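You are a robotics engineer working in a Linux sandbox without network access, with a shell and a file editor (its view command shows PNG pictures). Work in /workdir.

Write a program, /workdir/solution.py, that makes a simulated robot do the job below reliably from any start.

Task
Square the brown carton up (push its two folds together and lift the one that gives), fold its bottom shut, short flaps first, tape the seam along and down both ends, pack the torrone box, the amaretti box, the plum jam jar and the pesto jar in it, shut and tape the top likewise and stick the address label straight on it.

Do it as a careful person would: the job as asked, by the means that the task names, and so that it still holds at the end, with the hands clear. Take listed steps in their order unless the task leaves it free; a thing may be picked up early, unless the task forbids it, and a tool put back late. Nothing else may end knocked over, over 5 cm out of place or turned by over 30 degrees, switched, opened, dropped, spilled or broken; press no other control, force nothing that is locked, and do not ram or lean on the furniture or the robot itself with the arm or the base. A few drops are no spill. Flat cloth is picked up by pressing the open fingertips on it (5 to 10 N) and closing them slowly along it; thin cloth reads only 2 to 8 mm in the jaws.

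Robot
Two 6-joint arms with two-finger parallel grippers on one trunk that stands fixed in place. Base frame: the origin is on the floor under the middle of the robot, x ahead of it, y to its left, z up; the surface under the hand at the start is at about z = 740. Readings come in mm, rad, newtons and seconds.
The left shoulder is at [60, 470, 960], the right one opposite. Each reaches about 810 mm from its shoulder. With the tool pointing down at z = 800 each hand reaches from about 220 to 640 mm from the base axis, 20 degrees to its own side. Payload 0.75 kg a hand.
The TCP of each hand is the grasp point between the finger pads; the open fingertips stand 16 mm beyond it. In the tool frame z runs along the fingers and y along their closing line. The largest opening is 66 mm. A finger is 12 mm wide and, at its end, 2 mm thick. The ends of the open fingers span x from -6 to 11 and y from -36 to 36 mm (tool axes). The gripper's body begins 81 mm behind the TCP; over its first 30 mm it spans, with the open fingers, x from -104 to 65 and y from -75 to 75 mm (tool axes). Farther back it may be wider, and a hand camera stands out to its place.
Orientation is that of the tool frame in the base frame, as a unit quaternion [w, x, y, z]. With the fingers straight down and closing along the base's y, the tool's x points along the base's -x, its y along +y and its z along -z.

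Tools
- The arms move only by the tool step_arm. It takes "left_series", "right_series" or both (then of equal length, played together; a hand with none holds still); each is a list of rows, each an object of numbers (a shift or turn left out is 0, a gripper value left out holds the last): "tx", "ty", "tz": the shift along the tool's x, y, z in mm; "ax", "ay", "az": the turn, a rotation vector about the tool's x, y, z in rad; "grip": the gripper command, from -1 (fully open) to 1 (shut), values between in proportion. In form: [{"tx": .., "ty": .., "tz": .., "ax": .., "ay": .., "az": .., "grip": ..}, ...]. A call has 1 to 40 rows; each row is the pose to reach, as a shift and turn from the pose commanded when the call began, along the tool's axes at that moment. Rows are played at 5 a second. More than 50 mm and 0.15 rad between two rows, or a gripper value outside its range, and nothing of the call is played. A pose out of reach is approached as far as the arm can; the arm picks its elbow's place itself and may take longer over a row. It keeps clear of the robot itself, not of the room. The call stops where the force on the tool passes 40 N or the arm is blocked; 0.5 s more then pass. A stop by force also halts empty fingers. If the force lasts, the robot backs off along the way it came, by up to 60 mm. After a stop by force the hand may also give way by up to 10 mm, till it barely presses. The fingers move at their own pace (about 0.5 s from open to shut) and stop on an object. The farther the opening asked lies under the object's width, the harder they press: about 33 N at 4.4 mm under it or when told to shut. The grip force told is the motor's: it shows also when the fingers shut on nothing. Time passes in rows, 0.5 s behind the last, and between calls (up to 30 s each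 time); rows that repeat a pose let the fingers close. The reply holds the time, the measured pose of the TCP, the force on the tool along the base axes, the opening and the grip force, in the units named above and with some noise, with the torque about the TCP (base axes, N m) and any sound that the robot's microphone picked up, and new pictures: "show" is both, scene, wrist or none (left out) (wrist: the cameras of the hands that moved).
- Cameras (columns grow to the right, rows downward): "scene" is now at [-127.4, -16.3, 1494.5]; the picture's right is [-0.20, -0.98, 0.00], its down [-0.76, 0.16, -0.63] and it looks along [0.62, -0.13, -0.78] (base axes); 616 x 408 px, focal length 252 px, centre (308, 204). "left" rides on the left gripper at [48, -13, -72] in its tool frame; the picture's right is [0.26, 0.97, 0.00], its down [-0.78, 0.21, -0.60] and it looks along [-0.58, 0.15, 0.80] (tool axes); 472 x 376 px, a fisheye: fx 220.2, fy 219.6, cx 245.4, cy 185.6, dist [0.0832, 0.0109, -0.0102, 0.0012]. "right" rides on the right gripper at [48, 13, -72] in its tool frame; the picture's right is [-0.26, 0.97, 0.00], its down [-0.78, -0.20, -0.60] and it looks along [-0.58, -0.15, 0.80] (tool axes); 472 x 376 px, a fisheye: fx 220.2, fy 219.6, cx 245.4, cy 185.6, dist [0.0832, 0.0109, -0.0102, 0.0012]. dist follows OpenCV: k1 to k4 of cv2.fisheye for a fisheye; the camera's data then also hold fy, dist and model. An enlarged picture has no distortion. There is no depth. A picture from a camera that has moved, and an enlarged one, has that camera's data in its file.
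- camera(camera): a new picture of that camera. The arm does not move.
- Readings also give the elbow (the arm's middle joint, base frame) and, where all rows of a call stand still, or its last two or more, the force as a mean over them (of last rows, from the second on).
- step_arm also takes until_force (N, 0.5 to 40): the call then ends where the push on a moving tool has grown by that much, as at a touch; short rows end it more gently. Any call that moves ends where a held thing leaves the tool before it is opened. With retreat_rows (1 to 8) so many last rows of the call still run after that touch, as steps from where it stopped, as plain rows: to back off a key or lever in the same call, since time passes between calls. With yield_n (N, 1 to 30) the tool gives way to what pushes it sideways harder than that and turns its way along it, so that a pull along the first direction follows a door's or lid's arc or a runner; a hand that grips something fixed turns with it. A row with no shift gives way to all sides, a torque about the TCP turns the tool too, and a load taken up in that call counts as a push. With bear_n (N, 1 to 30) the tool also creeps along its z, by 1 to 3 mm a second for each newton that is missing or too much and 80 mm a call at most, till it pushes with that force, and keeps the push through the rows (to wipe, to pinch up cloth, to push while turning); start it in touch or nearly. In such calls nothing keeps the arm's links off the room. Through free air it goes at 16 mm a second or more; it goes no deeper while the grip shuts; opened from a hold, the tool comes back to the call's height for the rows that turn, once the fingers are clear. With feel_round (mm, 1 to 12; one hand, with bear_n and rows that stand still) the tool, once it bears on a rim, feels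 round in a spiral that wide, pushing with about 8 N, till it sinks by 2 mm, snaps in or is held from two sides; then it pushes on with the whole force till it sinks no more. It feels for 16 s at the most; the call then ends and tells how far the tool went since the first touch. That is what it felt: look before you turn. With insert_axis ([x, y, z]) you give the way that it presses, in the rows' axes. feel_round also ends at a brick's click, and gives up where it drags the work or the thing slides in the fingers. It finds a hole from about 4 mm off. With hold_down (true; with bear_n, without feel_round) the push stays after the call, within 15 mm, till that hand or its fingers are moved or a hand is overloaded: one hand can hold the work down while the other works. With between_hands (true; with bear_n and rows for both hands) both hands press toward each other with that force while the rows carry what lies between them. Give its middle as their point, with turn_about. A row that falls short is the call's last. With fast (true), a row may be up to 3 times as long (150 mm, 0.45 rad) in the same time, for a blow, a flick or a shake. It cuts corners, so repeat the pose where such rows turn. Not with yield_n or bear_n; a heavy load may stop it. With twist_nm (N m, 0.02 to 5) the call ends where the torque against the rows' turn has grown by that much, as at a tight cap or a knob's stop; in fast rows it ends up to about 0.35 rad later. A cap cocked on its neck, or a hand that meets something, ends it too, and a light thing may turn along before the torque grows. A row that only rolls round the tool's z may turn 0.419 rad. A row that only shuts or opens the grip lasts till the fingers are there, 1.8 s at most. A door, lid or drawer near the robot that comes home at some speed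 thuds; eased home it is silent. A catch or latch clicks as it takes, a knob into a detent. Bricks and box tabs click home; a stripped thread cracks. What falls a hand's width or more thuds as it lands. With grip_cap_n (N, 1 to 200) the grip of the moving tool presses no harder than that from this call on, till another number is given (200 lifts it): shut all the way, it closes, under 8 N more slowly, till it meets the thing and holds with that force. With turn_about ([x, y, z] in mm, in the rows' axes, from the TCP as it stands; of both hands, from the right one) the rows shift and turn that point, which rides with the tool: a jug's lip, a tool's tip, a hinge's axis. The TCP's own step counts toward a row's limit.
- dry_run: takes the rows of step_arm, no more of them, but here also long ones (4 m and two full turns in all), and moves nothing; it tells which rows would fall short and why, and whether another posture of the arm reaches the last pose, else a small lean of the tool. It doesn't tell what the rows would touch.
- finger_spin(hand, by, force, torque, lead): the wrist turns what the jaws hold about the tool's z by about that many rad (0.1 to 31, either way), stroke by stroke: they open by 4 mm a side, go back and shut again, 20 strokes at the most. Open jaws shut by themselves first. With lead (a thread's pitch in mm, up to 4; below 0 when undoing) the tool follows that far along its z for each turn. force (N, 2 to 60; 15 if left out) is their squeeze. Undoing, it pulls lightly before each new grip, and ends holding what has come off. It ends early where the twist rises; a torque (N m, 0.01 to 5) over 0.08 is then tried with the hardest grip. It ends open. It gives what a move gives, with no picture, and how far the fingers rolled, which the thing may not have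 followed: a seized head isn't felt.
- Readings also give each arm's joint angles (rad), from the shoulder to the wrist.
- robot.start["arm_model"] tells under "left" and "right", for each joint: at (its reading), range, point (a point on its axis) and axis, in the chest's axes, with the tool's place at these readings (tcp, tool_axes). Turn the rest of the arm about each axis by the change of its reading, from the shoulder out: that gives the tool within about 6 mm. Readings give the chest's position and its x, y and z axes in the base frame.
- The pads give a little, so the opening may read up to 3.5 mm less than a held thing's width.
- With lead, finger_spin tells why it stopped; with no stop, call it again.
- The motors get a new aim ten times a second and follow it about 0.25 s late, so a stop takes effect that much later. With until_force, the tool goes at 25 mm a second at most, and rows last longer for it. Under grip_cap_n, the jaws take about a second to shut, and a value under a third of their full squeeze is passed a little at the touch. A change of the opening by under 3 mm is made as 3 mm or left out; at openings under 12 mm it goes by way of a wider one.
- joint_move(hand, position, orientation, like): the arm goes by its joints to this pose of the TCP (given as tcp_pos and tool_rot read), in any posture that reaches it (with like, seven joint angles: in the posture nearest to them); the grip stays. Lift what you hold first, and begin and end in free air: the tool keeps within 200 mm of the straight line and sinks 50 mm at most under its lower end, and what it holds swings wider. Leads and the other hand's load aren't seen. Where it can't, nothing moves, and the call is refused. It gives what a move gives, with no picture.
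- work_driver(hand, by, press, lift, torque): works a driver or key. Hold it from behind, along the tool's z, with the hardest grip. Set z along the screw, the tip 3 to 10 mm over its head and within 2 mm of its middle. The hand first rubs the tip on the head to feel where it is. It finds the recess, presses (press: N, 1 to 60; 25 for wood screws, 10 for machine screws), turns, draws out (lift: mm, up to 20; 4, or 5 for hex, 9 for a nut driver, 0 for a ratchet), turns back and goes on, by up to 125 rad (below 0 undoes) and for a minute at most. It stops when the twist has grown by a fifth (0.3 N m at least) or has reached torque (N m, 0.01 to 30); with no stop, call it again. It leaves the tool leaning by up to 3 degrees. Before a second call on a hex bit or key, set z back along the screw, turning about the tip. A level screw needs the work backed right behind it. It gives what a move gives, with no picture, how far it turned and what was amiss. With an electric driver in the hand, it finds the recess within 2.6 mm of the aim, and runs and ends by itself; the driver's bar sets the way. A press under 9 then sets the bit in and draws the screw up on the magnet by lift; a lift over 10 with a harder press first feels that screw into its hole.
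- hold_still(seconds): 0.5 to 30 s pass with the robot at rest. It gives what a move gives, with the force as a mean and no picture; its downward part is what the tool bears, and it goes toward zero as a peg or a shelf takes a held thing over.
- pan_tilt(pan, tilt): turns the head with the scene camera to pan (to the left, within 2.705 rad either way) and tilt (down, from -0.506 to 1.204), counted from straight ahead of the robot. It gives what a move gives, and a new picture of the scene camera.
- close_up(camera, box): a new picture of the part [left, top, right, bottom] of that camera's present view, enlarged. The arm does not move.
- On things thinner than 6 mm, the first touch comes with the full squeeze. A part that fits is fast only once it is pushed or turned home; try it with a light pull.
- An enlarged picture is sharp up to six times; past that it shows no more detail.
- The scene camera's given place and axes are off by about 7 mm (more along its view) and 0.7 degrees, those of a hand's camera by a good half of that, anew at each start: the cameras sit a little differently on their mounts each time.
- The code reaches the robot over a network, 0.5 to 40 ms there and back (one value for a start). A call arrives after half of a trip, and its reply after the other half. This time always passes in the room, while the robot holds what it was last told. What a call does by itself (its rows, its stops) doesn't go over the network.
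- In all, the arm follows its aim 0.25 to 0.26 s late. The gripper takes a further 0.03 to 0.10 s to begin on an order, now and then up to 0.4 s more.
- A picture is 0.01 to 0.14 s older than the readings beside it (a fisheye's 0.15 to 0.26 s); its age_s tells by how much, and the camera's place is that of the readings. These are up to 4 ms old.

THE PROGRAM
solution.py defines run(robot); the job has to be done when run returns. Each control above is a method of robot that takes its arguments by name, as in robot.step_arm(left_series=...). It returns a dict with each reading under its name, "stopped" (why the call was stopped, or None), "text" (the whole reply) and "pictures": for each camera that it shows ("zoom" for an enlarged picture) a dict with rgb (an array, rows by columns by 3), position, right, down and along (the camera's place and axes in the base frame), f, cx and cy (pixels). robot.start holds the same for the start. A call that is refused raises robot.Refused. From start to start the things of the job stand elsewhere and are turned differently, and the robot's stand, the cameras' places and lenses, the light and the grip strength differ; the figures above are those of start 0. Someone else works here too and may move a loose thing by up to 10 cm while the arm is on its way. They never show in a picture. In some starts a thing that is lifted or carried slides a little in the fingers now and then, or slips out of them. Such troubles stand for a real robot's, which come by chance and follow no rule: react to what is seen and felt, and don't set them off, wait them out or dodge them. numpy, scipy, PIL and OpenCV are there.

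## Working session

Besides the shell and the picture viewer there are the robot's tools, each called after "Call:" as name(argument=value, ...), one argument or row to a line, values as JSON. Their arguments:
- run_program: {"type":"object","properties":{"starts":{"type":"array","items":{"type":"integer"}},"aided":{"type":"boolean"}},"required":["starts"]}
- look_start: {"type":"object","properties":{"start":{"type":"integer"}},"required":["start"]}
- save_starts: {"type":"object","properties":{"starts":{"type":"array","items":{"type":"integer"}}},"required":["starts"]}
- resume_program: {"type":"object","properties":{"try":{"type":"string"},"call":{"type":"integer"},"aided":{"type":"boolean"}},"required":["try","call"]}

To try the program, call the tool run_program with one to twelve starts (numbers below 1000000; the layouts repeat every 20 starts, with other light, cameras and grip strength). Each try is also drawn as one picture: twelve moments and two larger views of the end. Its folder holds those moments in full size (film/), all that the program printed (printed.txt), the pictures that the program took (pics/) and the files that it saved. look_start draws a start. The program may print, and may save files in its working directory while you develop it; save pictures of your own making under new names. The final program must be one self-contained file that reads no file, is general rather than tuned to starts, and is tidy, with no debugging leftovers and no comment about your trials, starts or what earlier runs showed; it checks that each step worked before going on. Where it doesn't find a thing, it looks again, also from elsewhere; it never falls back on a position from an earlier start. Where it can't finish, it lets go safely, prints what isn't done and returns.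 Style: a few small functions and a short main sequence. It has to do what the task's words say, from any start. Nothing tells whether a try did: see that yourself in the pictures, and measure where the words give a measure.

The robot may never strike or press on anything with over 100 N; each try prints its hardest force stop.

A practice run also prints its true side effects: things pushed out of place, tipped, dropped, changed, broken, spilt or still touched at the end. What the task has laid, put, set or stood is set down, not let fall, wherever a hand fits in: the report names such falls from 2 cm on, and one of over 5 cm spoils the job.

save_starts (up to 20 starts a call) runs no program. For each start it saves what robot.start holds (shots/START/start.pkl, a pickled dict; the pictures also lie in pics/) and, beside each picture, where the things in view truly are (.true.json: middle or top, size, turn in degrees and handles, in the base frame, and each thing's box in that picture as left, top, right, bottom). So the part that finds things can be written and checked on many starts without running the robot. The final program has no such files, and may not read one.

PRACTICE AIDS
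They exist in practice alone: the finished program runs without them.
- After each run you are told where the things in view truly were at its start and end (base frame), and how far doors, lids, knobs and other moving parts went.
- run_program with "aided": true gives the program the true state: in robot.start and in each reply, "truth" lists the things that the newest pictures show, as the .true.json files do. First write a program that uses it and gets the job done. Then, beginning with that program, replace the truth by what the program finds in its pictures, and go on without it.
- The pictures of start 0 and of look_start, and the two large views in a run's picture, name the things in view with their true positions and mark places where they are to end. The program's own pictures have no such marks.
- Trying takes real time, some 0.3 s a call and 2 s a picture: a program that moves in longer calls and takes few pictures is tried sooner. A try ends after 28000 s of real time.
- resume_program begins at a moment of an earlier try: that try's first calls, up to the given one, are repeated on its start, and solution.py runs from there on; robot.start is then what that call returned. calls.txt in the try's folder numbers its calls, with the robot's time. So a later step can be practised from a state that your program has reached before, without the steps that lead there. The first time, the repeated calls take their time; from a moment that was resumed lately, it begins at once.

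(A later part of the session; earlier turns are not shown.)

View /workdir/v/a.png

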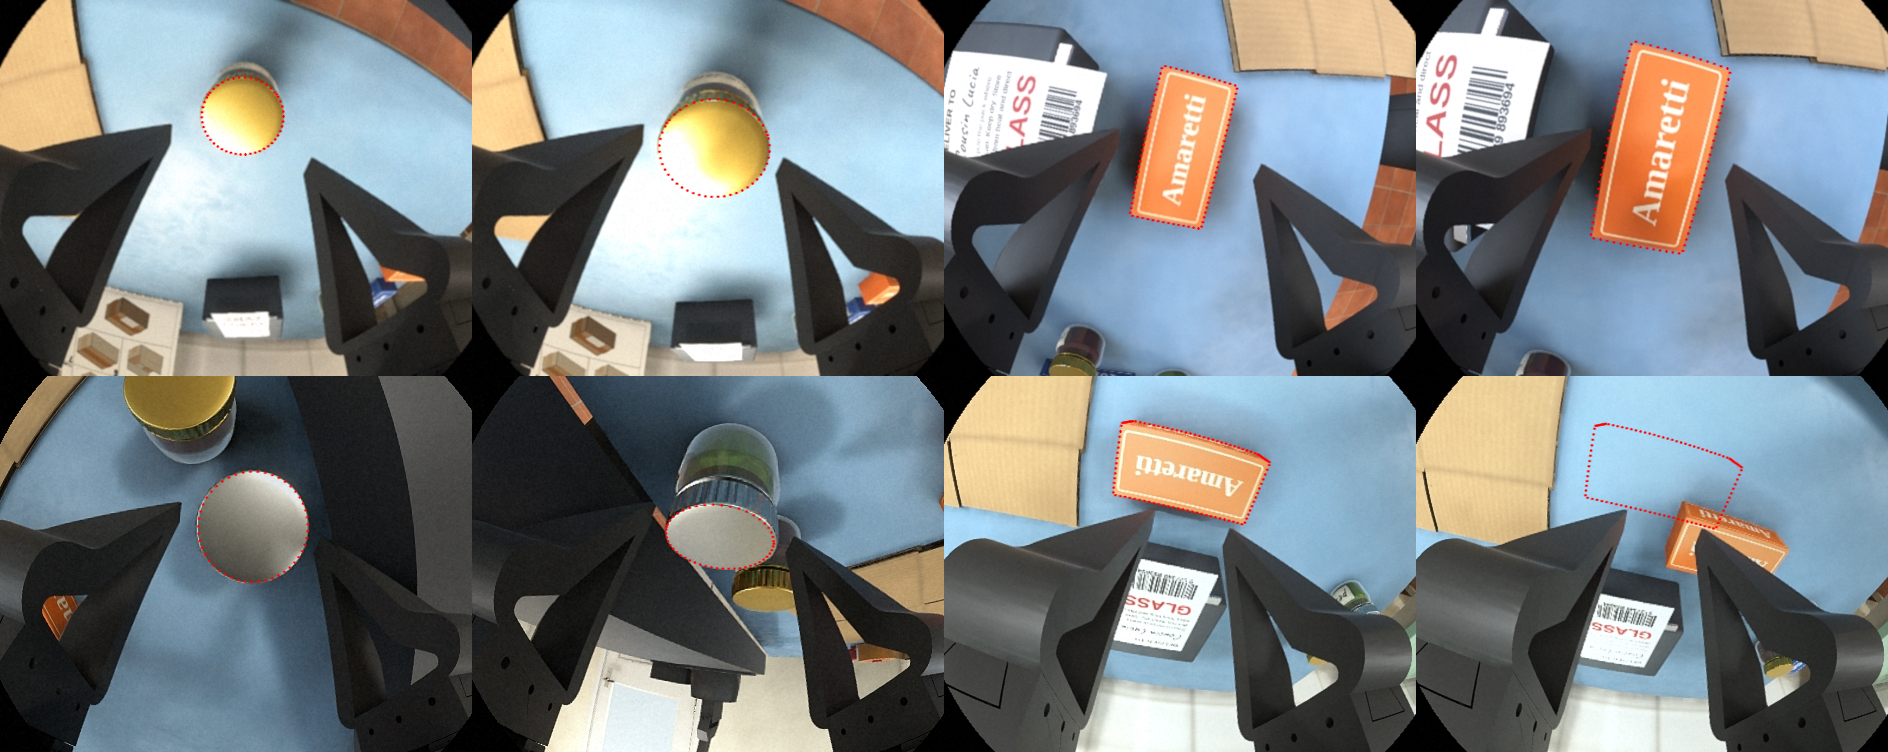

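```bash
cd /workdir; ls; wc -l src/*.py dev/sol.py; head -c 600 solution.py; awk 'length>120' dev/sol.py | wc -l
```

```text
brief.sh
build.sh
dev
go.sh
kin.sh
last.sh
mont.py
pics
runs
says.sh
shots
solution.py
src
start0
state
v
   149 src/p1.py
   186 src/p2.py
   245 src/p3.py
   360 src/p4.py
   280 src/p5.py
   104 src/p6.py
   319 src/p7.py
   385 src/p8.py
   393 src/p9.py
  2421 dev/sol.py
  4842 total
import sys; sys.path.insert(0,'/workdir/dev')
from harness import *
def run(robot): drive(robot,0,23,verbose=0,retry=True)
0
```

```bash
cd /workdir; cat build.sh; cat kin.sh
```

```text
#!/bin/bash
cd /workdir; cat src/p*.py > dev/sol.py; python3 -m py_compile dev/sol.py
#!/bin/bash
cd /workdir; ./build.sh; cd dev; (python3 kin.py 1 2 3 6 9 > /tmp/s1 2>&1 & python3 kin.py 11 12 16 18 19 > /tmp/s2 2>&1; wait); cat /tmp/s1 /tmp/s2 | cut -c1-400
```

```bash
cd /workdir; cat src/p8.py
```

```text
# ------------------------------------------------------------------------------------------------ goods and tools

HOVER, LOW = at(z=75), 14


def surface_points(parts, step=22):
    return np.concatenate([apply(pose, grid(*(span(-size, size, step) for size in half))) for pose, half, _ in parts])


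def work_points(rig):
    """Points that the carton and the hands will pass before the goods are packed."""
    flats = [blend(rig.carton.pose, rig.opening_place, share) for share in span(0, 1, 0.34)]
    room = [block(flat, (-140, 140), (-278, 118), (10, 10)) for flat in flats]
    room.append(block(rig.packing_place, (-155, 155), (-200, 190), (20, 20)))
    hands = []
    for side in (-1, 1):
        hands += [on_flat(flat, side) for flat in flats]
        hands += [at_fold(rig.opening_place, side, 135 if side > 0 else -300, 5)]
        hands += [clasp(axis, side, gap) for gap in (107, 150)
                  for axis in (rig.opening_place @ at(z=110), turning_goal(rig) @ ry(180))]
    return np.concatenate([surface_points(room), *(apply(hand, hand_points(60)) for hand in hands)])


def passing_room(rig, thing, way):
    """How near the thing comes to the others at each point of its way."""
    own = apply(inv(thing.pose), surface_points(thing.solid(thing.x), 28))
    points = [apply(pose, own) for pose in subdivide([[way[0], *way]], 20, 10)[0]]
    return gaps(np.concatenate(points), rig.solids(thing)).reshape(len(points), -1).min(1)


def straight_way(rig, thing, goal):
    """The ends of the thing's way to the goal, as low as the other things allow; None where they bar it."""
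    for height in (2, 12) if thing is rig.gun else (LOW, 50, 78, 95):
        way = [at(z=height) @ pose for pose in (thing.pose, goal)]
        room = passing_room(rig, thing, way)
        if min(room) > 8:
            return way
    return way if min(room) > min(room[0], 8) - 3 else None


def ways_round(rig, thing, goal):
    """Ways to the goal close over the table, round the other things; the shortest first."""
    near, _, left = rig.edges
    vias = (at(*place - pose[:2, 3]) @ pose for pose in (thing.pose, goal)
            for place in grid(span(near + 40, 580, 30), span(-60, left - 40, 30)))
    for via in sorted(vias, key=lambda via: distance(thing.pose, via) + distance(via, goal)):
        way = [at(z=LOW) @ pose for pose in (thing.pose, via, goal)]
        if min(passing_room(rig, thing, way)) > 12:
            yield way


def roomiest(rig, arm, paths, *spared):
    """The first path along which the arm has enough room, or else the one with the most; and that room.

    A path counts as the tighter, the more often a hand has been held up or has lost sight of its work on it.
    """
    best = -np.inf, None
    for path in paths:
        setbacks = sum(any(near_enough(pose, balked, 40, 8) for pose in path) for balked in rig.balked)
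        room = min(rig.room({arm: path}, *spared), -3.5 * setbacks if setbacks else np.inf)
        best = max(best, (room, path), key=lambda option: option[0])
        if best[0] > 14:
            break
    return best


def check_unmoved(rig, arm, thing, before):
    if not (thing.fallen or rig.look_near(thing, thing.x, arm)):
        rig.balked.append(arm.pose)
        raise Trouble(f'the {thing.name} is not to be seen under the hand')
    check(near_enough(thing.pose, before, 15, 10), f'the {thing.name} was moved')


def take(rig, arm, thing, path):
    """Takes hold of the thing at the second pose of the path, looking again on the way down from the first."""
    before = thing.pose
    rig.grip([arm], thing.opening)
    rig.travel({arm: path})
    for height in (35, 0):
        check_unmoved(rig, arm, thing, before)
        grasp = thing.pose @ inv(before) @ path[1]
        rig.reach({arm: [at(z=height) @ grasp]}, speed=70)
    rig.grip([arm], 0, thing.squeeze)
    check(abs(arm.width + 1 - thing.thickness) < 4.5, f'the {thing.name} is not in the fingers')
    arm.held, arm.way, arm.load = thing, [grasp], apply(inv(arm.pose), surface_points(thing.solid(thing.x), 40))
    return grasp


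def release(rig, arm, width):
    arm.held, arm.load, arm.mass = None, np.zeros((0, 3)), 0.0
    rig.grip([arm], width)


def let_go(rig, arm, thing, away):
    check(arm.holds, f'the {thing.name} slipped out')
    release(rig, arm, min(66, thing.thickness + 10))
    rig.play({arm: [away]}, speed=110)


def carry(rig, arm, thing, path):
    """Takes the thing up and sets it down again at the last pose but one."""
    grasp = take(rig, arm, thing, path)
    arm.mass = 0 if thing is rig.gun else thing.mass
    arm.way += [at(z=path[2][2, 3] - path[1][2, 3]) @ grasp, *path[3:-2]]
    rig.play({arm: arm.way[1:2]}, speed=90)
    rig.reach({arm: path[3:-2]}, speed=130)
    rig.reach({arm: [at(z=min(8, path[-3][2, 3] - path[-2][2, 3])) @ path[-2]]}, speed=90)
    rig.play({arm: [path[-2]]}, speed=25, touch=True)
    let_go(rig, arm, thing, path[-1])


def feel_for(rig, arm, thing, goal, away):
    """After a slip over the goal, feels for the thing straight below the hand, and slides it into place."""
    rig.grip([arm], thing.opening)
    rig.reach({arm: [at(z=goal[2, 3] + 3 - arm.pose[2, 3]) @ arm.pose]}, speed=50)
    rig.grip([arm], 0, thing.squeeze)
    rig.play({arm: [goal]}, speed=25, touch=True)
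    let_go(rig, arm, thing, away)


def put_back(rig, arm):
    """Takes what the hand holds back along its way, and sets it down where it was taken up.

    A jar that has slid down to its neck hangs lower.
    """
    nearest = np.argmin([distance(arm.pose, pose) for pose in arm.way])
    way = [at(z=20 if arm.width < arm.held.thickness - 4 else 0) @ pose for pose in arm.way]
    rig.play({arm: [*way[nearest:0:-1], at(z=8) @ way[0]]}, speed=110)
    rig.play({arm: [at(z=-1.5) @ way[0]]}, speed=25, touch=True)
    release(rig, arm, arm.held.opening)


def confirm(rig, arm, thing):
    """Looks whether the thing is where the hand left it: from that hand, or else from the head."""
    if thing.fallen or not rig.look_near(thing, thing.x, arm):
        rig.rest(arm)
        check(rig.look_near(thing, thing.x), f'the {thing.name} is not where it was left')


def detour(rig, arm, thing, goal, path):
    """Where the path is high or tight, a low one round the other things, if that has room; or else the path."""
    grasp, room = inv(thing.pose) @ path[1], rig.room({arm: path}, thing)
    merit = min(room, 12) - 2 if distance(*path[1:3]) > 2 * LOW else room + 1
    ways = islice(ways_round(rig, thing, goal), 25 if merit < 11 and thing is not rig.gun else 0)
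    room, low = roomiest(rig, arm, ([*path[:2], *(pose @ grasp for pose in way), *path[-2:]] for way in ways), thing)
    return low if room > merit else path


def move_to(rig, arm, thing, goals):
    """Moves the thing into the first of these states that the hand can take it to."""
    for x in goals:
        start, goal = thing.pose, thing.pose_of(x)
        way = straight_way(rig, thing, goal)
        poses = way and [HOVER @ start, start, *way, at(z=-1.5) @ goal, HOVER @ goal]
        paths = ([pose @ grasp for pose in poses] for grasp in thing.grasps(False) if way)
        room, path = roomiest(rig, arm, paths, thing)
        if room > -5:
            carry(rig, arm, thing, detour(rig, arm, thing, goal, path))
            thing.x = x
            return confirm(rig, arm, thing)
    raise Trouble(f'the {thing.name} cannot be moved out of the way')


def grasping_room(rig, arm, thing, pose):
    return roomiest(rig, arm, ([HOVER @ pose @ grasp, pose @ grasp] for grasp in thing.grasps(False)), thing)[0]


def stands_clear(rig, thing, x, busy, margin):
    """Whether the thing would be on the table in this state, clear of the busy points and of the other things."""
    parts, (near, right, left) = thing.solid(x), rig.edges
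    points = corners(parts)
    return (points[:, 0].min() > near - 20 + margin and right + margin < points[:, 1].min()
            and points[:, 1].max() < left - 1.5 * margin and gaps(busy, parts).min() > margin
            and gaps(surface_points(parts), rig.solids(thing)).min() > 2 * margin)


def draw_out(rig, arm, thing):
    """Where the fingers cannot get round a thing, slides it clear with the fingertips on its top."""
    def clear(goal):
        x = np.r_[goal[:2, 3], thing.x[2:]]
        passing = (surface_points(thing.solid(on_way)) for on_way in np.linspace(thing.x, x, 5)[1:])
        return (stands_clear(rig, thing, x, corners(TRUNK), 3) and grasping_room(rig, arm, thing, goal) > 14
                and all(gaps(points, rig.solids(thing)).min() > -2 for points in passing))

    def path(lean, turn):
        tips = at(z=thing.size[2]) @ rz(turn) @ rx(lean) @ DOWN
        start, end = thing.pose @ tips, goal @ tips
        return [start @ at(z=-75), start @ at(z=-15), at(z=-6) @ start, at(z=-6) @ end, end @ at(z=-75)]

    if grasping_room(rig, arm, thing, thing.pose) > 4:
        return
    goals = (thing.pose @ rz(turn) @ at(y=shift) @ rz(-turn)
             for shift, turn in grid((35, 50, 70, 100, 140), (0, 180, 45, 135, -45, -135, 90, -90)))
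    goal = next(filter(clear, goals), None)
    check(goal is not None, f'the fingers cannot get round the {thing.name}')
    for leans, width in (([0], 0.3 * thing.size[0]), ([40, -40], 0)):
        rig.grip([arm], width)
        room, way = roomiest(rig, arm, (path(*choice) for choice in product(leans, (90, -90, 0, 180))), thing)
        if room > -8:
            break
    check(room > -8, f'the hand cannot get at the {thing.name}')
    rig.travel({arm: way})
    check_unmoved(rig, arm, thing, thing.pose)
    rig.reach({arm: way[1:2]})
    rig.play({arm: way[2:4]}, speed=30, touch=True)
    rig.play({arm: way[4:]})
    thing.put(goal)
    confirm(rig, arm, thing)


def set_aside(rig, thing, busy):
    """Stands one of the goods where it is clear of the work and easy to take up, unless it stands so already."""
    arm = rig.left
    flaps = [block(rig.packing_place, (-158, 158), (-120, 120), (105, 150)),
             block(rig.packing_place, (-82, 82), (-193, 193), (105, 145))]

    def waits_well(x, margin=14):
        hands = (thing.pose_of(x) @ grasp for grasp in thing.grasps(True))
        return stands_clear(rig, thing, x, busy, margin) and any(
            rig.room({arm: [at(z=172) @ hand, hand]}, thing, also=flaps) > margin for hand in hands)

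    def remoteness(x):
        """Far back and to the left; but a jar, which can roll, well inside the table's edge."""
        return x[1] + 0.3 * x[0] + 2 * isinstance(thing, Jar) * min(110, rig.edges[2] - x[1])

    rig.find(thing)
    places = grid(span(250, 580, 15), span(190, 460, 15), *(([0], [0]) if isinstance(thing, Jar) else ([0, 90],)))
    if thing.fallen:
        stand_up(rig, arm, thing, list(islice(filter(waits_well, sorted(
            places, key=lambda x: norm(x[:2] - thing.x[:2]))), 4)))
    if not waits_well(thing.x, 6):
        draw_out(rig, arm, thing)
        move_to(rig, arm, thing, filter(waits_well, sorted(places, key=remoteness, reverse=True)))


def find_afresh(rig, arm, thing):
    """Finds a thing without taking for granted which way up it is."""
    thing.dropped = True
    rig.rest(arm)
    rig.find(thing)


def stand_up(rig, arm, jar, places):
    """Stands a fallen jar up again; where the hand has no room for that, lays it down another way first."""
    goals = [np.r_[x[:2], yaw, tilt] for tilt in (0, 90) for x in places for yaw in (90, 0, -90, 180)]
    for _ in range(3):
        if jar.fallen:
            move_to(rig, arm, jar, goals)
            find_afresh(rig, arm, jar)
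    check(not jar.fallen, f'the {jar.name} lies on its side')


def drag_gun(rig, goals):
    """Drags the gun into one of these states; where it has no room to turn on the way, in stages."""
    gun = rig.gun
    if not gun.on_edge:
        draw_out(rig, rig.right, gun)
    for _ in range(4):
        move_to(rig, rig.right, gun, (x + (0, 0, share * wrapped(gun.x[2] - x[2]), 0)
                                      for share in (0, 0.5, 1) for x in goals))
        if any(near_enough(gun.pose, gun.pose_of(x), 25, 15) for x in goals):
            return
    raise Trouble('the tape gun cannot be dragged clear')


def turning_over(gun, x):
    """Ways of the hand that hang the gun from the end of its handle, turn it round and lay it down on its plate."""
    def arc(resting, turn, top, lean):
        nose = spot(*apply(gun.frame(np.r_[x[:3], resting]), (10, HANDLE[1, 3], 0))[:2], x[2])
        return [nose @ ry(share * top) @ at(-265, 0, 18) @ ry(-share * (top + lean)) @ rz(turn) @ DOWN
                for share in np.linspace(0, 1, 10)]

    for turn, spin in product((0, 180), (180, -180)):
        up, down = arc(1, turn, 88, 0), arc(0, turn + 180, 72, 24)[::-1]
        start, end = at(z=25) @ up[-1], at(z=40) @ down[0]
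        over = at(*(end - start)[:3, 3]) @ start
        yield [HOVER @ up[0], *up, start, *(over @ rz(-spin * share) for share in (0, 0.4, 0.8)), end, *down]


def toppling(_, x):
    """Ways of a shut hand that pushes the side of the roll up and over, so that the gun tips onto its plate."""
    for turn in (0, 180):
        yield [spot(*x[:3]) @ at(0, y, z) @ rz(turn) @ DOWN
               for y, z in ((60, 150), (60, 66), (28, 68), (0, 90), (-42, 110), (-42, 150))]


def set_gun_right(rig, places):
    """Drags a fallen gun to where there is room to bring it back onto its plate, at one of these places."""
    arm, gun = rig.right, rig.gun
    ways, aside, turn = (toppling, 80, gun.resting(gun.x).pitch) if gun.on_edge else (turning_over, 0, 0)
    starts = (np.r_[apply(spot(*x[:3]), (0, aside, 0))[:2], x[2] + turn, gun.x[3]] for x in places)
    drag_gun(rig, [x for x in starts if stands_clear(rig, gun, x, corners(TRUNK), 10)
                   and roomiest(rig, arm, ways(gun, x), gun)[0] > 8])
    room, way = roomiest(rig, arm, ways(gun, gun.x), gun)
    check(room > -5, 'the tape gun cannot be set right')
    if gun.on_edge:
        rig.grip([arm], 0)
        rig.travel({arm: way})
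        rig.play({arm: way[1:]}, speed=50)
    else:
        take(rig, arm, gun, way)
        for squeeze, part in ((9, way[2:11]), (gun.squeeze, way[11:17]), (9, [*way[17:], at(z=-2) @ way[-1]])):
            rig.grip([arm], 0, squeeze)
            rig.play({arm: part}, speed=60, touch=True)
        release(rig, arm, gun.opening)
        rig.play({arm: [HOVER @ arm.aim]}, speed=110)
    find_afresh(rig, arm, gun)
    check(not gun.fallen, 'the tape gun lies the wrong way up')


def park_gun(rig):
    """Lays the gun where it is clear of the work and easy to take up, unless it lies so already."""
    arm, gun = rig.right, rig.gun

    def waits_well(x, margin=14):
        return stands_clear(rig, gun, x, rig.busy, margin) and rig.room(
            {arm: gun_pickup(rig, x + (margin, 0, -margin / 3, 0))}, gun) > margin

    def places():
        return list(filter(waits_well, sorted(grid(span(430, 550, 30), span(-860, -520, 20), (0, 15), [0]),
                                              key=lambda x: norm(x - gun.x))))

    rig.find(gun)
    if gun.fallen:
        set_gun_right(rig, places())
    if not waits_well(gun.x, 6):
        drag_gun(rig, places())


def make_room(rig):
    """Sets the gun aside, and then the goods: the boxes first, unless something is in the way of the fingers."""
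    waiting = sorted(rig.goods, key=lambda thing: (isinstance(thing, Jar), thing.x[0]))
    rig.busy = work_points(rig)
    insist(rig, park_gun)
    while waiting:
        thing = max(waiting, key=lambda thing: min(5, grasping_room(rig, rig.left, thing, thing.pose)))
        insist(rig, set_aside, thing, rig.busy)
        waiting.remove(thing)


def pack(rig, thing, place):
    """Sets the thing down at a place in the carton; the fingers close along the seam."""
    arm, carton = rig.left, rig.carton

    def path(grasp, turn):
        hand = at(z=grasp[2, 3]) @ rz(turn) @ DOWN
        start, entry, goal = thing.pose @ grasp, carton.pose @ at(y=90, z=172) @ hand, carton.pose @ place @ hand
        above = carton.pose @ at(place[0, 3], max(place[1, 3], -15), 125) @ hand
        low = blend(goal, above, 0.25)
        return [HOVER @ start, start, at(z=172) @ start, entry, above, low, at(z=-1.5) @ goal, above]

    def best_way():
        ways = (path(*choice) for choice in product(thing.grasps(True), (0, 180)))
        ways = (way for way in ways if all(rig.room({arm: part}, thing) > -8 for part in (way[1:3], way[4:7])))
        return roomiest(rig, arm, ways, thing, carton)

    rig.rest(arm)
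    rig.find(carton)
    rig.find(thing)
    if thing.fallen or best_way()[0] < -8:
        set_aside(rig, thing, corners(carton.solid(carton.x)))
    room, way = best_way()
    check(room > -8, f'the hand cannot take the {thing.name} into the carton')
    try:
        carry(rig, arm, thing, way)
    except Trouble:
        if arm.holds or norm((arm.pose - way[-2])[:2, 3]) > 40:
            raise
        feel_for(rig, arm, thing, *way[-2:])
    thing.x = None
    rig.play({arm: [way[3], at(y=140) @ way[3]]})


def push_to_end(rig, arm, box):
    """With the shut fingers of the hand on that side, pushes a packed box from its flap's edge to the end wall."""
    start, end = 28 - box.thickness / 2, LENGTH / 2 - box.thickness - 6
    rig.rest()
    rig.find(rig.carton)
    way = [rig.carton.pose @ at(y=y * arm.side, z=z) @ DOWN
           for y, z in ((150, 190), (start, 175), (start, 28), (end, 28), (end - 10, 28))]
    rig.grip([arm], 0)
    rig.travel({arm: way})
    rig.reach({arm: way[1:3]}, speed=120)
    rig.play({arm: way[3:]}, speed=40, touch=True)
    rig.play({arm: way[1::-1]})
```

```bash
cd /workdir; cat src/p5.py
```

```text
# ------------------------------------------------------------------------------------------------------ the robot

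REST = vec(0, -0.1, 1.75, 0, 1.45, 0)
HEAD = -0.1, 0.9


class Rig:
    """The robot with what it knows: moves its arms and finds things."""

    def __init__(self, robot):
        self.robot = robot
        self.arms = self.left, self.right = Arm('left', robot.start), Arm('right', robot.start)
        self.head_errors, self.head_view, self.balance = np.zeros(6), None, {}
        self.edges, self.balked = (0, -np.inf, np.inf), []
        self.carton, self.gun, self.label, self.leaflet = Carton(), Gun(), Label(), Leaflet()
        self.goods = [Box('torrone box', is_blue, (130, 45, 30)), Box('amaretti box', is_orange, (110, 55, 36)),
                      Jar('plum jam jar', tint=-1), Jar('pesto jar', tint=1)]

    def call(self, control, **arguments):
        try:
            reply = getattr(self.robot, control)(**arguments)
        except self.robot.Refused as refusal:
            raise Trouble(f'the robot refused a move ({refusal})') from refusal
        for arm in self.arms:
            arm.read(reply)
        return reply

    def wait(self, seconds):
        self.call('hold_still', seconds=seconds)

    def grip(self, arms, width, force=200):
        rows = [{'grip': 1 - width / 33}]
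        self.call('step_arm', grip_cap_n=force, **{arm.name + '_series': rows for arm in arms})

    def play(self, paths, speed=180, turn=35, touch=False):
        """Moves the hands together in straight lines through their poses; with touch they may end up pressing."""
        steps = subdivide([[arm.pose if arm.aim is None else arm.aim, *path] for arm, path in paths.items()],
                          speed / 5, turn / 5)
        plans = [arm.plan(poses) for arm, poses in zip(paths, steps)]
        tcps = [plan.tcps[:1] + rows for plan, rows in zip(plans, subdivide([plan.tcps for plan in plans], 48, 8))]
        for first in range(0, len(tcps[0]) - 1, 40):
            rows = [rows_from(poses[first], poses[first + 1:first + 41]) for poses in tcps]
            stopped = self.call('step_arm', **{f'{arm.name}_series': own for arm, own in zip(paths, rows)})['stopped']
            if stopped:
                self.recover(stopped, paths)
                done = (first + int(re.search(r'\d+', stopped)[0])) * len(steps[0]) // len(tcps[0])
                return self.play({arm: poses[done:] for arm, poses in zip(paths, steps)}, speed, turn, touch)
        for arm, plan in zip(paths, plans):
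            arm.aim, arm.command, arm.heading = plan[1:]
            if not touch:
                arm.note_free()

    def recover(self, stopped, moving):
        """A stop resets both commands. Work can go on only if it took a mere touch for a hold that was lost."""
        pressing = {arm: [arm.aim] for arm in self.arms if arm not in moving and arm.aim is not None}
        for arm in self.arms:
            arm.command = arm.q + arm.lead(arm.q, 0)
            arm.note_free()
        check('held thing' in stopped and not any(arm.held for arm in self.arms if arm.name + ' hand' in stopped),
              f'a move was stopped ({stopped})')
        if pressing:
            self.play(pressing, speed=40, touch=True)

    def reach(self, paths, **pace):
        """As play, but goes on till the hands have really arrived."""
        for limit in (22, 13, 8):
            self.play(paths, **pace)
            misses = {arm: distance(arm.pose, path[-1]) for arm, path in paths.items()}
            self.balked += [path[-1] for arm, path in paths.items() if misses[arm] >= limit]
            check(max(misses.values()) < limit, 'a hand is held up')
            paths = {arm: path[-1:] for arm, path in paths.items() if misses[arm] > 1.2}
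            if not paths:
                return

    def push(self, paths, **pace):
        """Follows the poses against a load, aiming beyond each by as much as the soft arms have given way."""
        for poses in zip(*paths.values()):
            self.play({arm: [arm.beyond(pose)] for arm, pose in zip(paths, poses)}, touch=True, **pace)

    def things(self):
        return [thing for thing in (self.carton, self.gun, self.label, self.leaflet, *self.goods)
                if thing.x is not None and thing not in (self.left.held, self.right.held)]

    def solids(self, *spared):
        return [part for thing in self.things() if thing not in spared for part in thing.solid(thing.x)]

    def obstacles(self, *spared):
        return [TABLE_TOP, *TRUNK, *self.solids(*spared)]

    def other(self, arm):
        return self.right if arm is self.left else self.left

    def clearance(self, arm, track, parts):
        bodies = [arm.body(q) for q in track]
        points, thickness = (np.concatenate(values) for values in zip(*bodies))
        return (gaps(points, parts) - thickness).min()

    def room(self, paths, *spared, also=()):
        """How near the arms come to things or to their joints' limits along these paths; -inf beyond their reach."""
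        least, parts = np.inf, [*TRUNK, *self.solids(*spared), *also]
        for arm, path in paths.items():
            track = arm.track(path)
            if track is None:
                return -np.inf
            least = min(least, self.clearance(arm, track, parts), self.clearance(arm, track, [TABLE_TOP]) + 20,
                        150 * arm.slack(track).min() - 12)
        return least

    def both(self, path_of):
        return {arm: path_of(arm.side) for arm in self.arms}

    def route(self, arm, goal):
        """A way through free air for the joints: straight, else by postures drawn back from its two ends."""
        parts, start = self.obstacles() + self.other(arm).parts(), arm.q
        needed = min(25, self.clearance(arm, [start, goal], parts) - 3)

        def free(a, b):
            track = np.linspace(a, b, 2 + int(norm(b - a) / 0.08))
            return arm.slack(track[1:]).min() > 0 and self.clearance(arm, track, parts) >= needed

        def exits(q):
            shifts = grid((0, -0.35, 0.35), (-0.15, -0.3, -0.55), (0, -0.45), [0], [0], [0])
            return [q] + [via for via in (*q + shifts, np.r_[REST[:3], q[3:]]) if free(q, via)]

        def length(way):
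            return sum(norm((b - a) * (1, 1, 1, 0.4, 0.4, 0.2)) for a, b in pairwise([start, *way, goal]))

        if free(start, goal):
            return [goal]
        for way in sorted(product(exits(start), exits(goal)), key=length):
            if free(*way):
                return [*way, goal]
        raise Trouble(f'the {arm.name} arm has no free way')

    def swing(self, arm, goal, limit=1.3):
        """Turns the joints evenly to the goal, in pieces so short that the robot takes no way of its own."""
        count = int(np.ceil(np.abs((goal - arm.q) * (1, 1, 1, 1, 1, 0.5)).max() / limit - 0.02))
        for q in np.linspace(arm.q, goal, count + 1)[1:]:
            command = q + arm.lead(q, np.sign(q - arm.q))
            tcp = arm.tcp(command)
            try:
                stopped = self.call('joint_move', hand=arm.name, position=tcp[:3, 3].tolist(),
                                    orientation=np.roll(Rotation.from_matrix(tcp[:3, :3]).as_quat(), 1).tolist(),
                                    like=np.insert(command, 2, 0).tolist())['stopped']
            except Trouble as refusal:
                check(limit > 0.4, refusal)
                return self.swing(arm, goal, limit / 2)
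            arm.command = command
            arm.note_free()
            check(not stopped, f'a move was stopped ({stopped})')

    def travel_to(self, arm, goal):
        for q in self.route(arm, goal):
            self.swing(arm, q)

    def travel(self, paths):
        """Takes each hand to its first pose, in a posture from which it can follow the others."""
        for arm, path in paths.items():
            track = arm.track(path)
            check(track is not None, f'the {arm.name} arm cannot reach its work')
            self.travel_to(arm, track[0])

    def rest(self, *arms):
        for arm in arms or self.arms:
            self.travel_to(arm, REST)

    def picture(self, camera, data, fix):
        """The first picture of each camera sets its white balance, by the table."""
        if camera not in self.balance:
            colours = Picture(data, fix).from_above(span(280, 600, 8), span(-600, 350, 8))
            table = np.median(colours[(warmth(colours) < -0.12) & (colours[..., 2] > 70)], 0)
            self.balance[camera] = TABLE_COLOUR / table * table.mean() / TABLE_COLOUR.mean()
        return Picture(data, fix, self.balance[camera])

    def head_fix(self, errors):
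        told = self.head_view.told
        return told @ at(*errors[:3]) @ turned(*errors[3:]) @ inv(told)

    def turn_head(self, pan, tilt):
        self.head_view = self.picture('scene', self.call('pan_tilt', pan=pan, tilt=tilt)['pictures']['scene'], at())

    def overview(self):
        return self.picture('scene', self.robot.camera(camera='scene')['pictures']['scene'],
                            self.head_fix(self.head_errors))

    def zoom(self, points, margin):
        """An enlarged picture from the head that takes in these points with a margin round them."""
        view = Picture(self.head_view.data, self.head_fix(self.head_errors))
        pixels, frame = view.pixels(points), vec(*view.data['rgb'].shape[1::-1])
        margin = margin * view.data['f'] / norm(points.mean(0) - view.eye)
        half = frame * np.clip(((np.ptp(pixels, axis=0) / 2 + margin) / frame).max(), 1 / 12, 0.5)
        middle = np.clip((pixels.min(0) + pixels.max(0)) / 2, half, frame - half)
        box = np.r_[middle - half, middle + half].round().astype(int).tolist()
        return self.picture('scene', self.robot.close_up(camera='scene', box=box)['pictures']['zoom'],
                            self.head_fix(self.head_errors))

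    def hand_view(self, arm):
        self.wait(0.5)
        data = self.robot.camera(camera=arm.name)['pictures'][arm.name]
        return self.picture(arm.name, data, arm.camera_fix(arm.q, arm.errors))

    def surroundings(self, thing, style):
        """What would mislead the search for a thing's outline behind it: other things, and for some the floor."""
        near, right, left = self.edges
        floor = [((-700, near + 12), (right, 1500)), ((near, 1500), (left - 12, 1500))]
        return ([block(at(), *ends, (TABLE - 1, TABLE)) for ends in floor if style.outside is not anything]
                + [part for other in self.things() if other is not thing for part in other.visible(other.x)])

    def fitted(self, thing, x, picture):
        """The thing's state as fitted from x on, and the share of its outline that the picture confirms."""
        hidden_by = [*TRUNK, *self.left.parts(), *self.right.parts(), *thing.screens(x)]
        shape, style = thing.sharpest(x)
        if isinstance(thing, Box):
            hidden_by += in_front(self.surroundings(thing, style), picture.eye)
        try:
            x, share = fit(shape, x, thing.spread, [picture], style, hidden_by)
            for _ in thing.loose:
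                x = thing.with_flaps_read(x, picture, hidden_by)
                x, share = fit(shape, x, thing.spread, [picture], style, hidden_by)
        except Trouble:
            return x, 0
        return x, share

    def measure(self, thing, guesses, picture):
        """Takes over the best of the fits from these guesses, if the picture bears it out."""
        x, share = max((self.fitted(thing, guess, picture) for guess in guesses), key=lambda option: option[1])
        found = thing.shows_enough(x, picture, share)
        if found:
            thing.x, thing.loose, thing.dropped = x, (), False
        return found

    def search(self, thing, picture, x, region, turns):
        """The likeliest state of the thing in a region, leaving out where other things are."""
        places = grid(*(span(*ends, thing.style.step * 1.25) for ends in region))
        free = gaps(np.c_[places, np.full(len(places), TABLE + 10)], self.solids(thing)) > 15
        near, right, left = self.edges
        places = places[free & (places[:, 0] > near - 15) & (places[:, 1] > right) & (places[:, 1] < left)]
        places = places[thing.likely(picture, places)] if len(places) else places
        if not len(places):
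            return x
        return sweep(picture, thing, thing.trials(x, turns), places)

    def look_near(self, thing, x, arm=None):
        """Looks for the thing close to x, from the head or from a hand."""
        picture = self.hand_view(arm) if arm else self.zoom(corners(thing.visible(x)), 50)
        best = self.search(thing, picture, x, x[:2, None] + (-thing.stray, thing.stray), x[2] + span(-12, 12, 4))
        return self.measure(thing, [best, x] if norm(best[:2] - x[:2]) > 12 else [best], picture)

    def look_round(self, thing, arm=None):
        """Looks for the thing round where it last was, then wherever it may be."""
        picture = self.hand_view(arm) if arm else self.overview()
        x = thing.first_guess() if thing.x is None else thing.x
        near = [] if thing.x is None else [(x[:2, None] + (-140, 140), x[2] + vec(*thing.turns))]
        return any(self.look_near(thing, self.search(thing, picture, x, region, turns), arm)
                   for region, turns in [*near, (thing.region, thing.turns)])

    def look_elsewhere(self, thing):
        """Looks round with the head turned toward the thing, and then from a hand, if that is idle."""
        x, y = np.mean(thing.region, 1) if thing.x is None else thing.x[:2]
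        arm = self.left if y > -100 else self.right
        self.turn_head(np.arctan2(y, 550), 1.0)
        found = self.look_round(thing)
        self.turn_head(*HEAD)
        if not found and norm(arm.q - REST) < 0.2:
            for q in viewpoints(self, arm, vec(x, y, TABLE), 3):
                if not found:
                    self.travel_to(arm, q)
                    found = self.look_round(thing, arm)
            self.rest(arm)
        return found

    def find(self, thing):
        """Finds the thing, and returns how far it is from where it was."""
        before = thing.x
        if not (before is not None and not thing.dropped and self.look_near(thing, before) or self.look_round(thing)):
            thing.dropped = before is not None
            check(self.look_elsewhere(thing), f'the {thing.name} is not to be seen')
        return np.inf if before is None else norm(thing.x[:2] - before[:2]) + abs(thing.x[2] - before[2])
```

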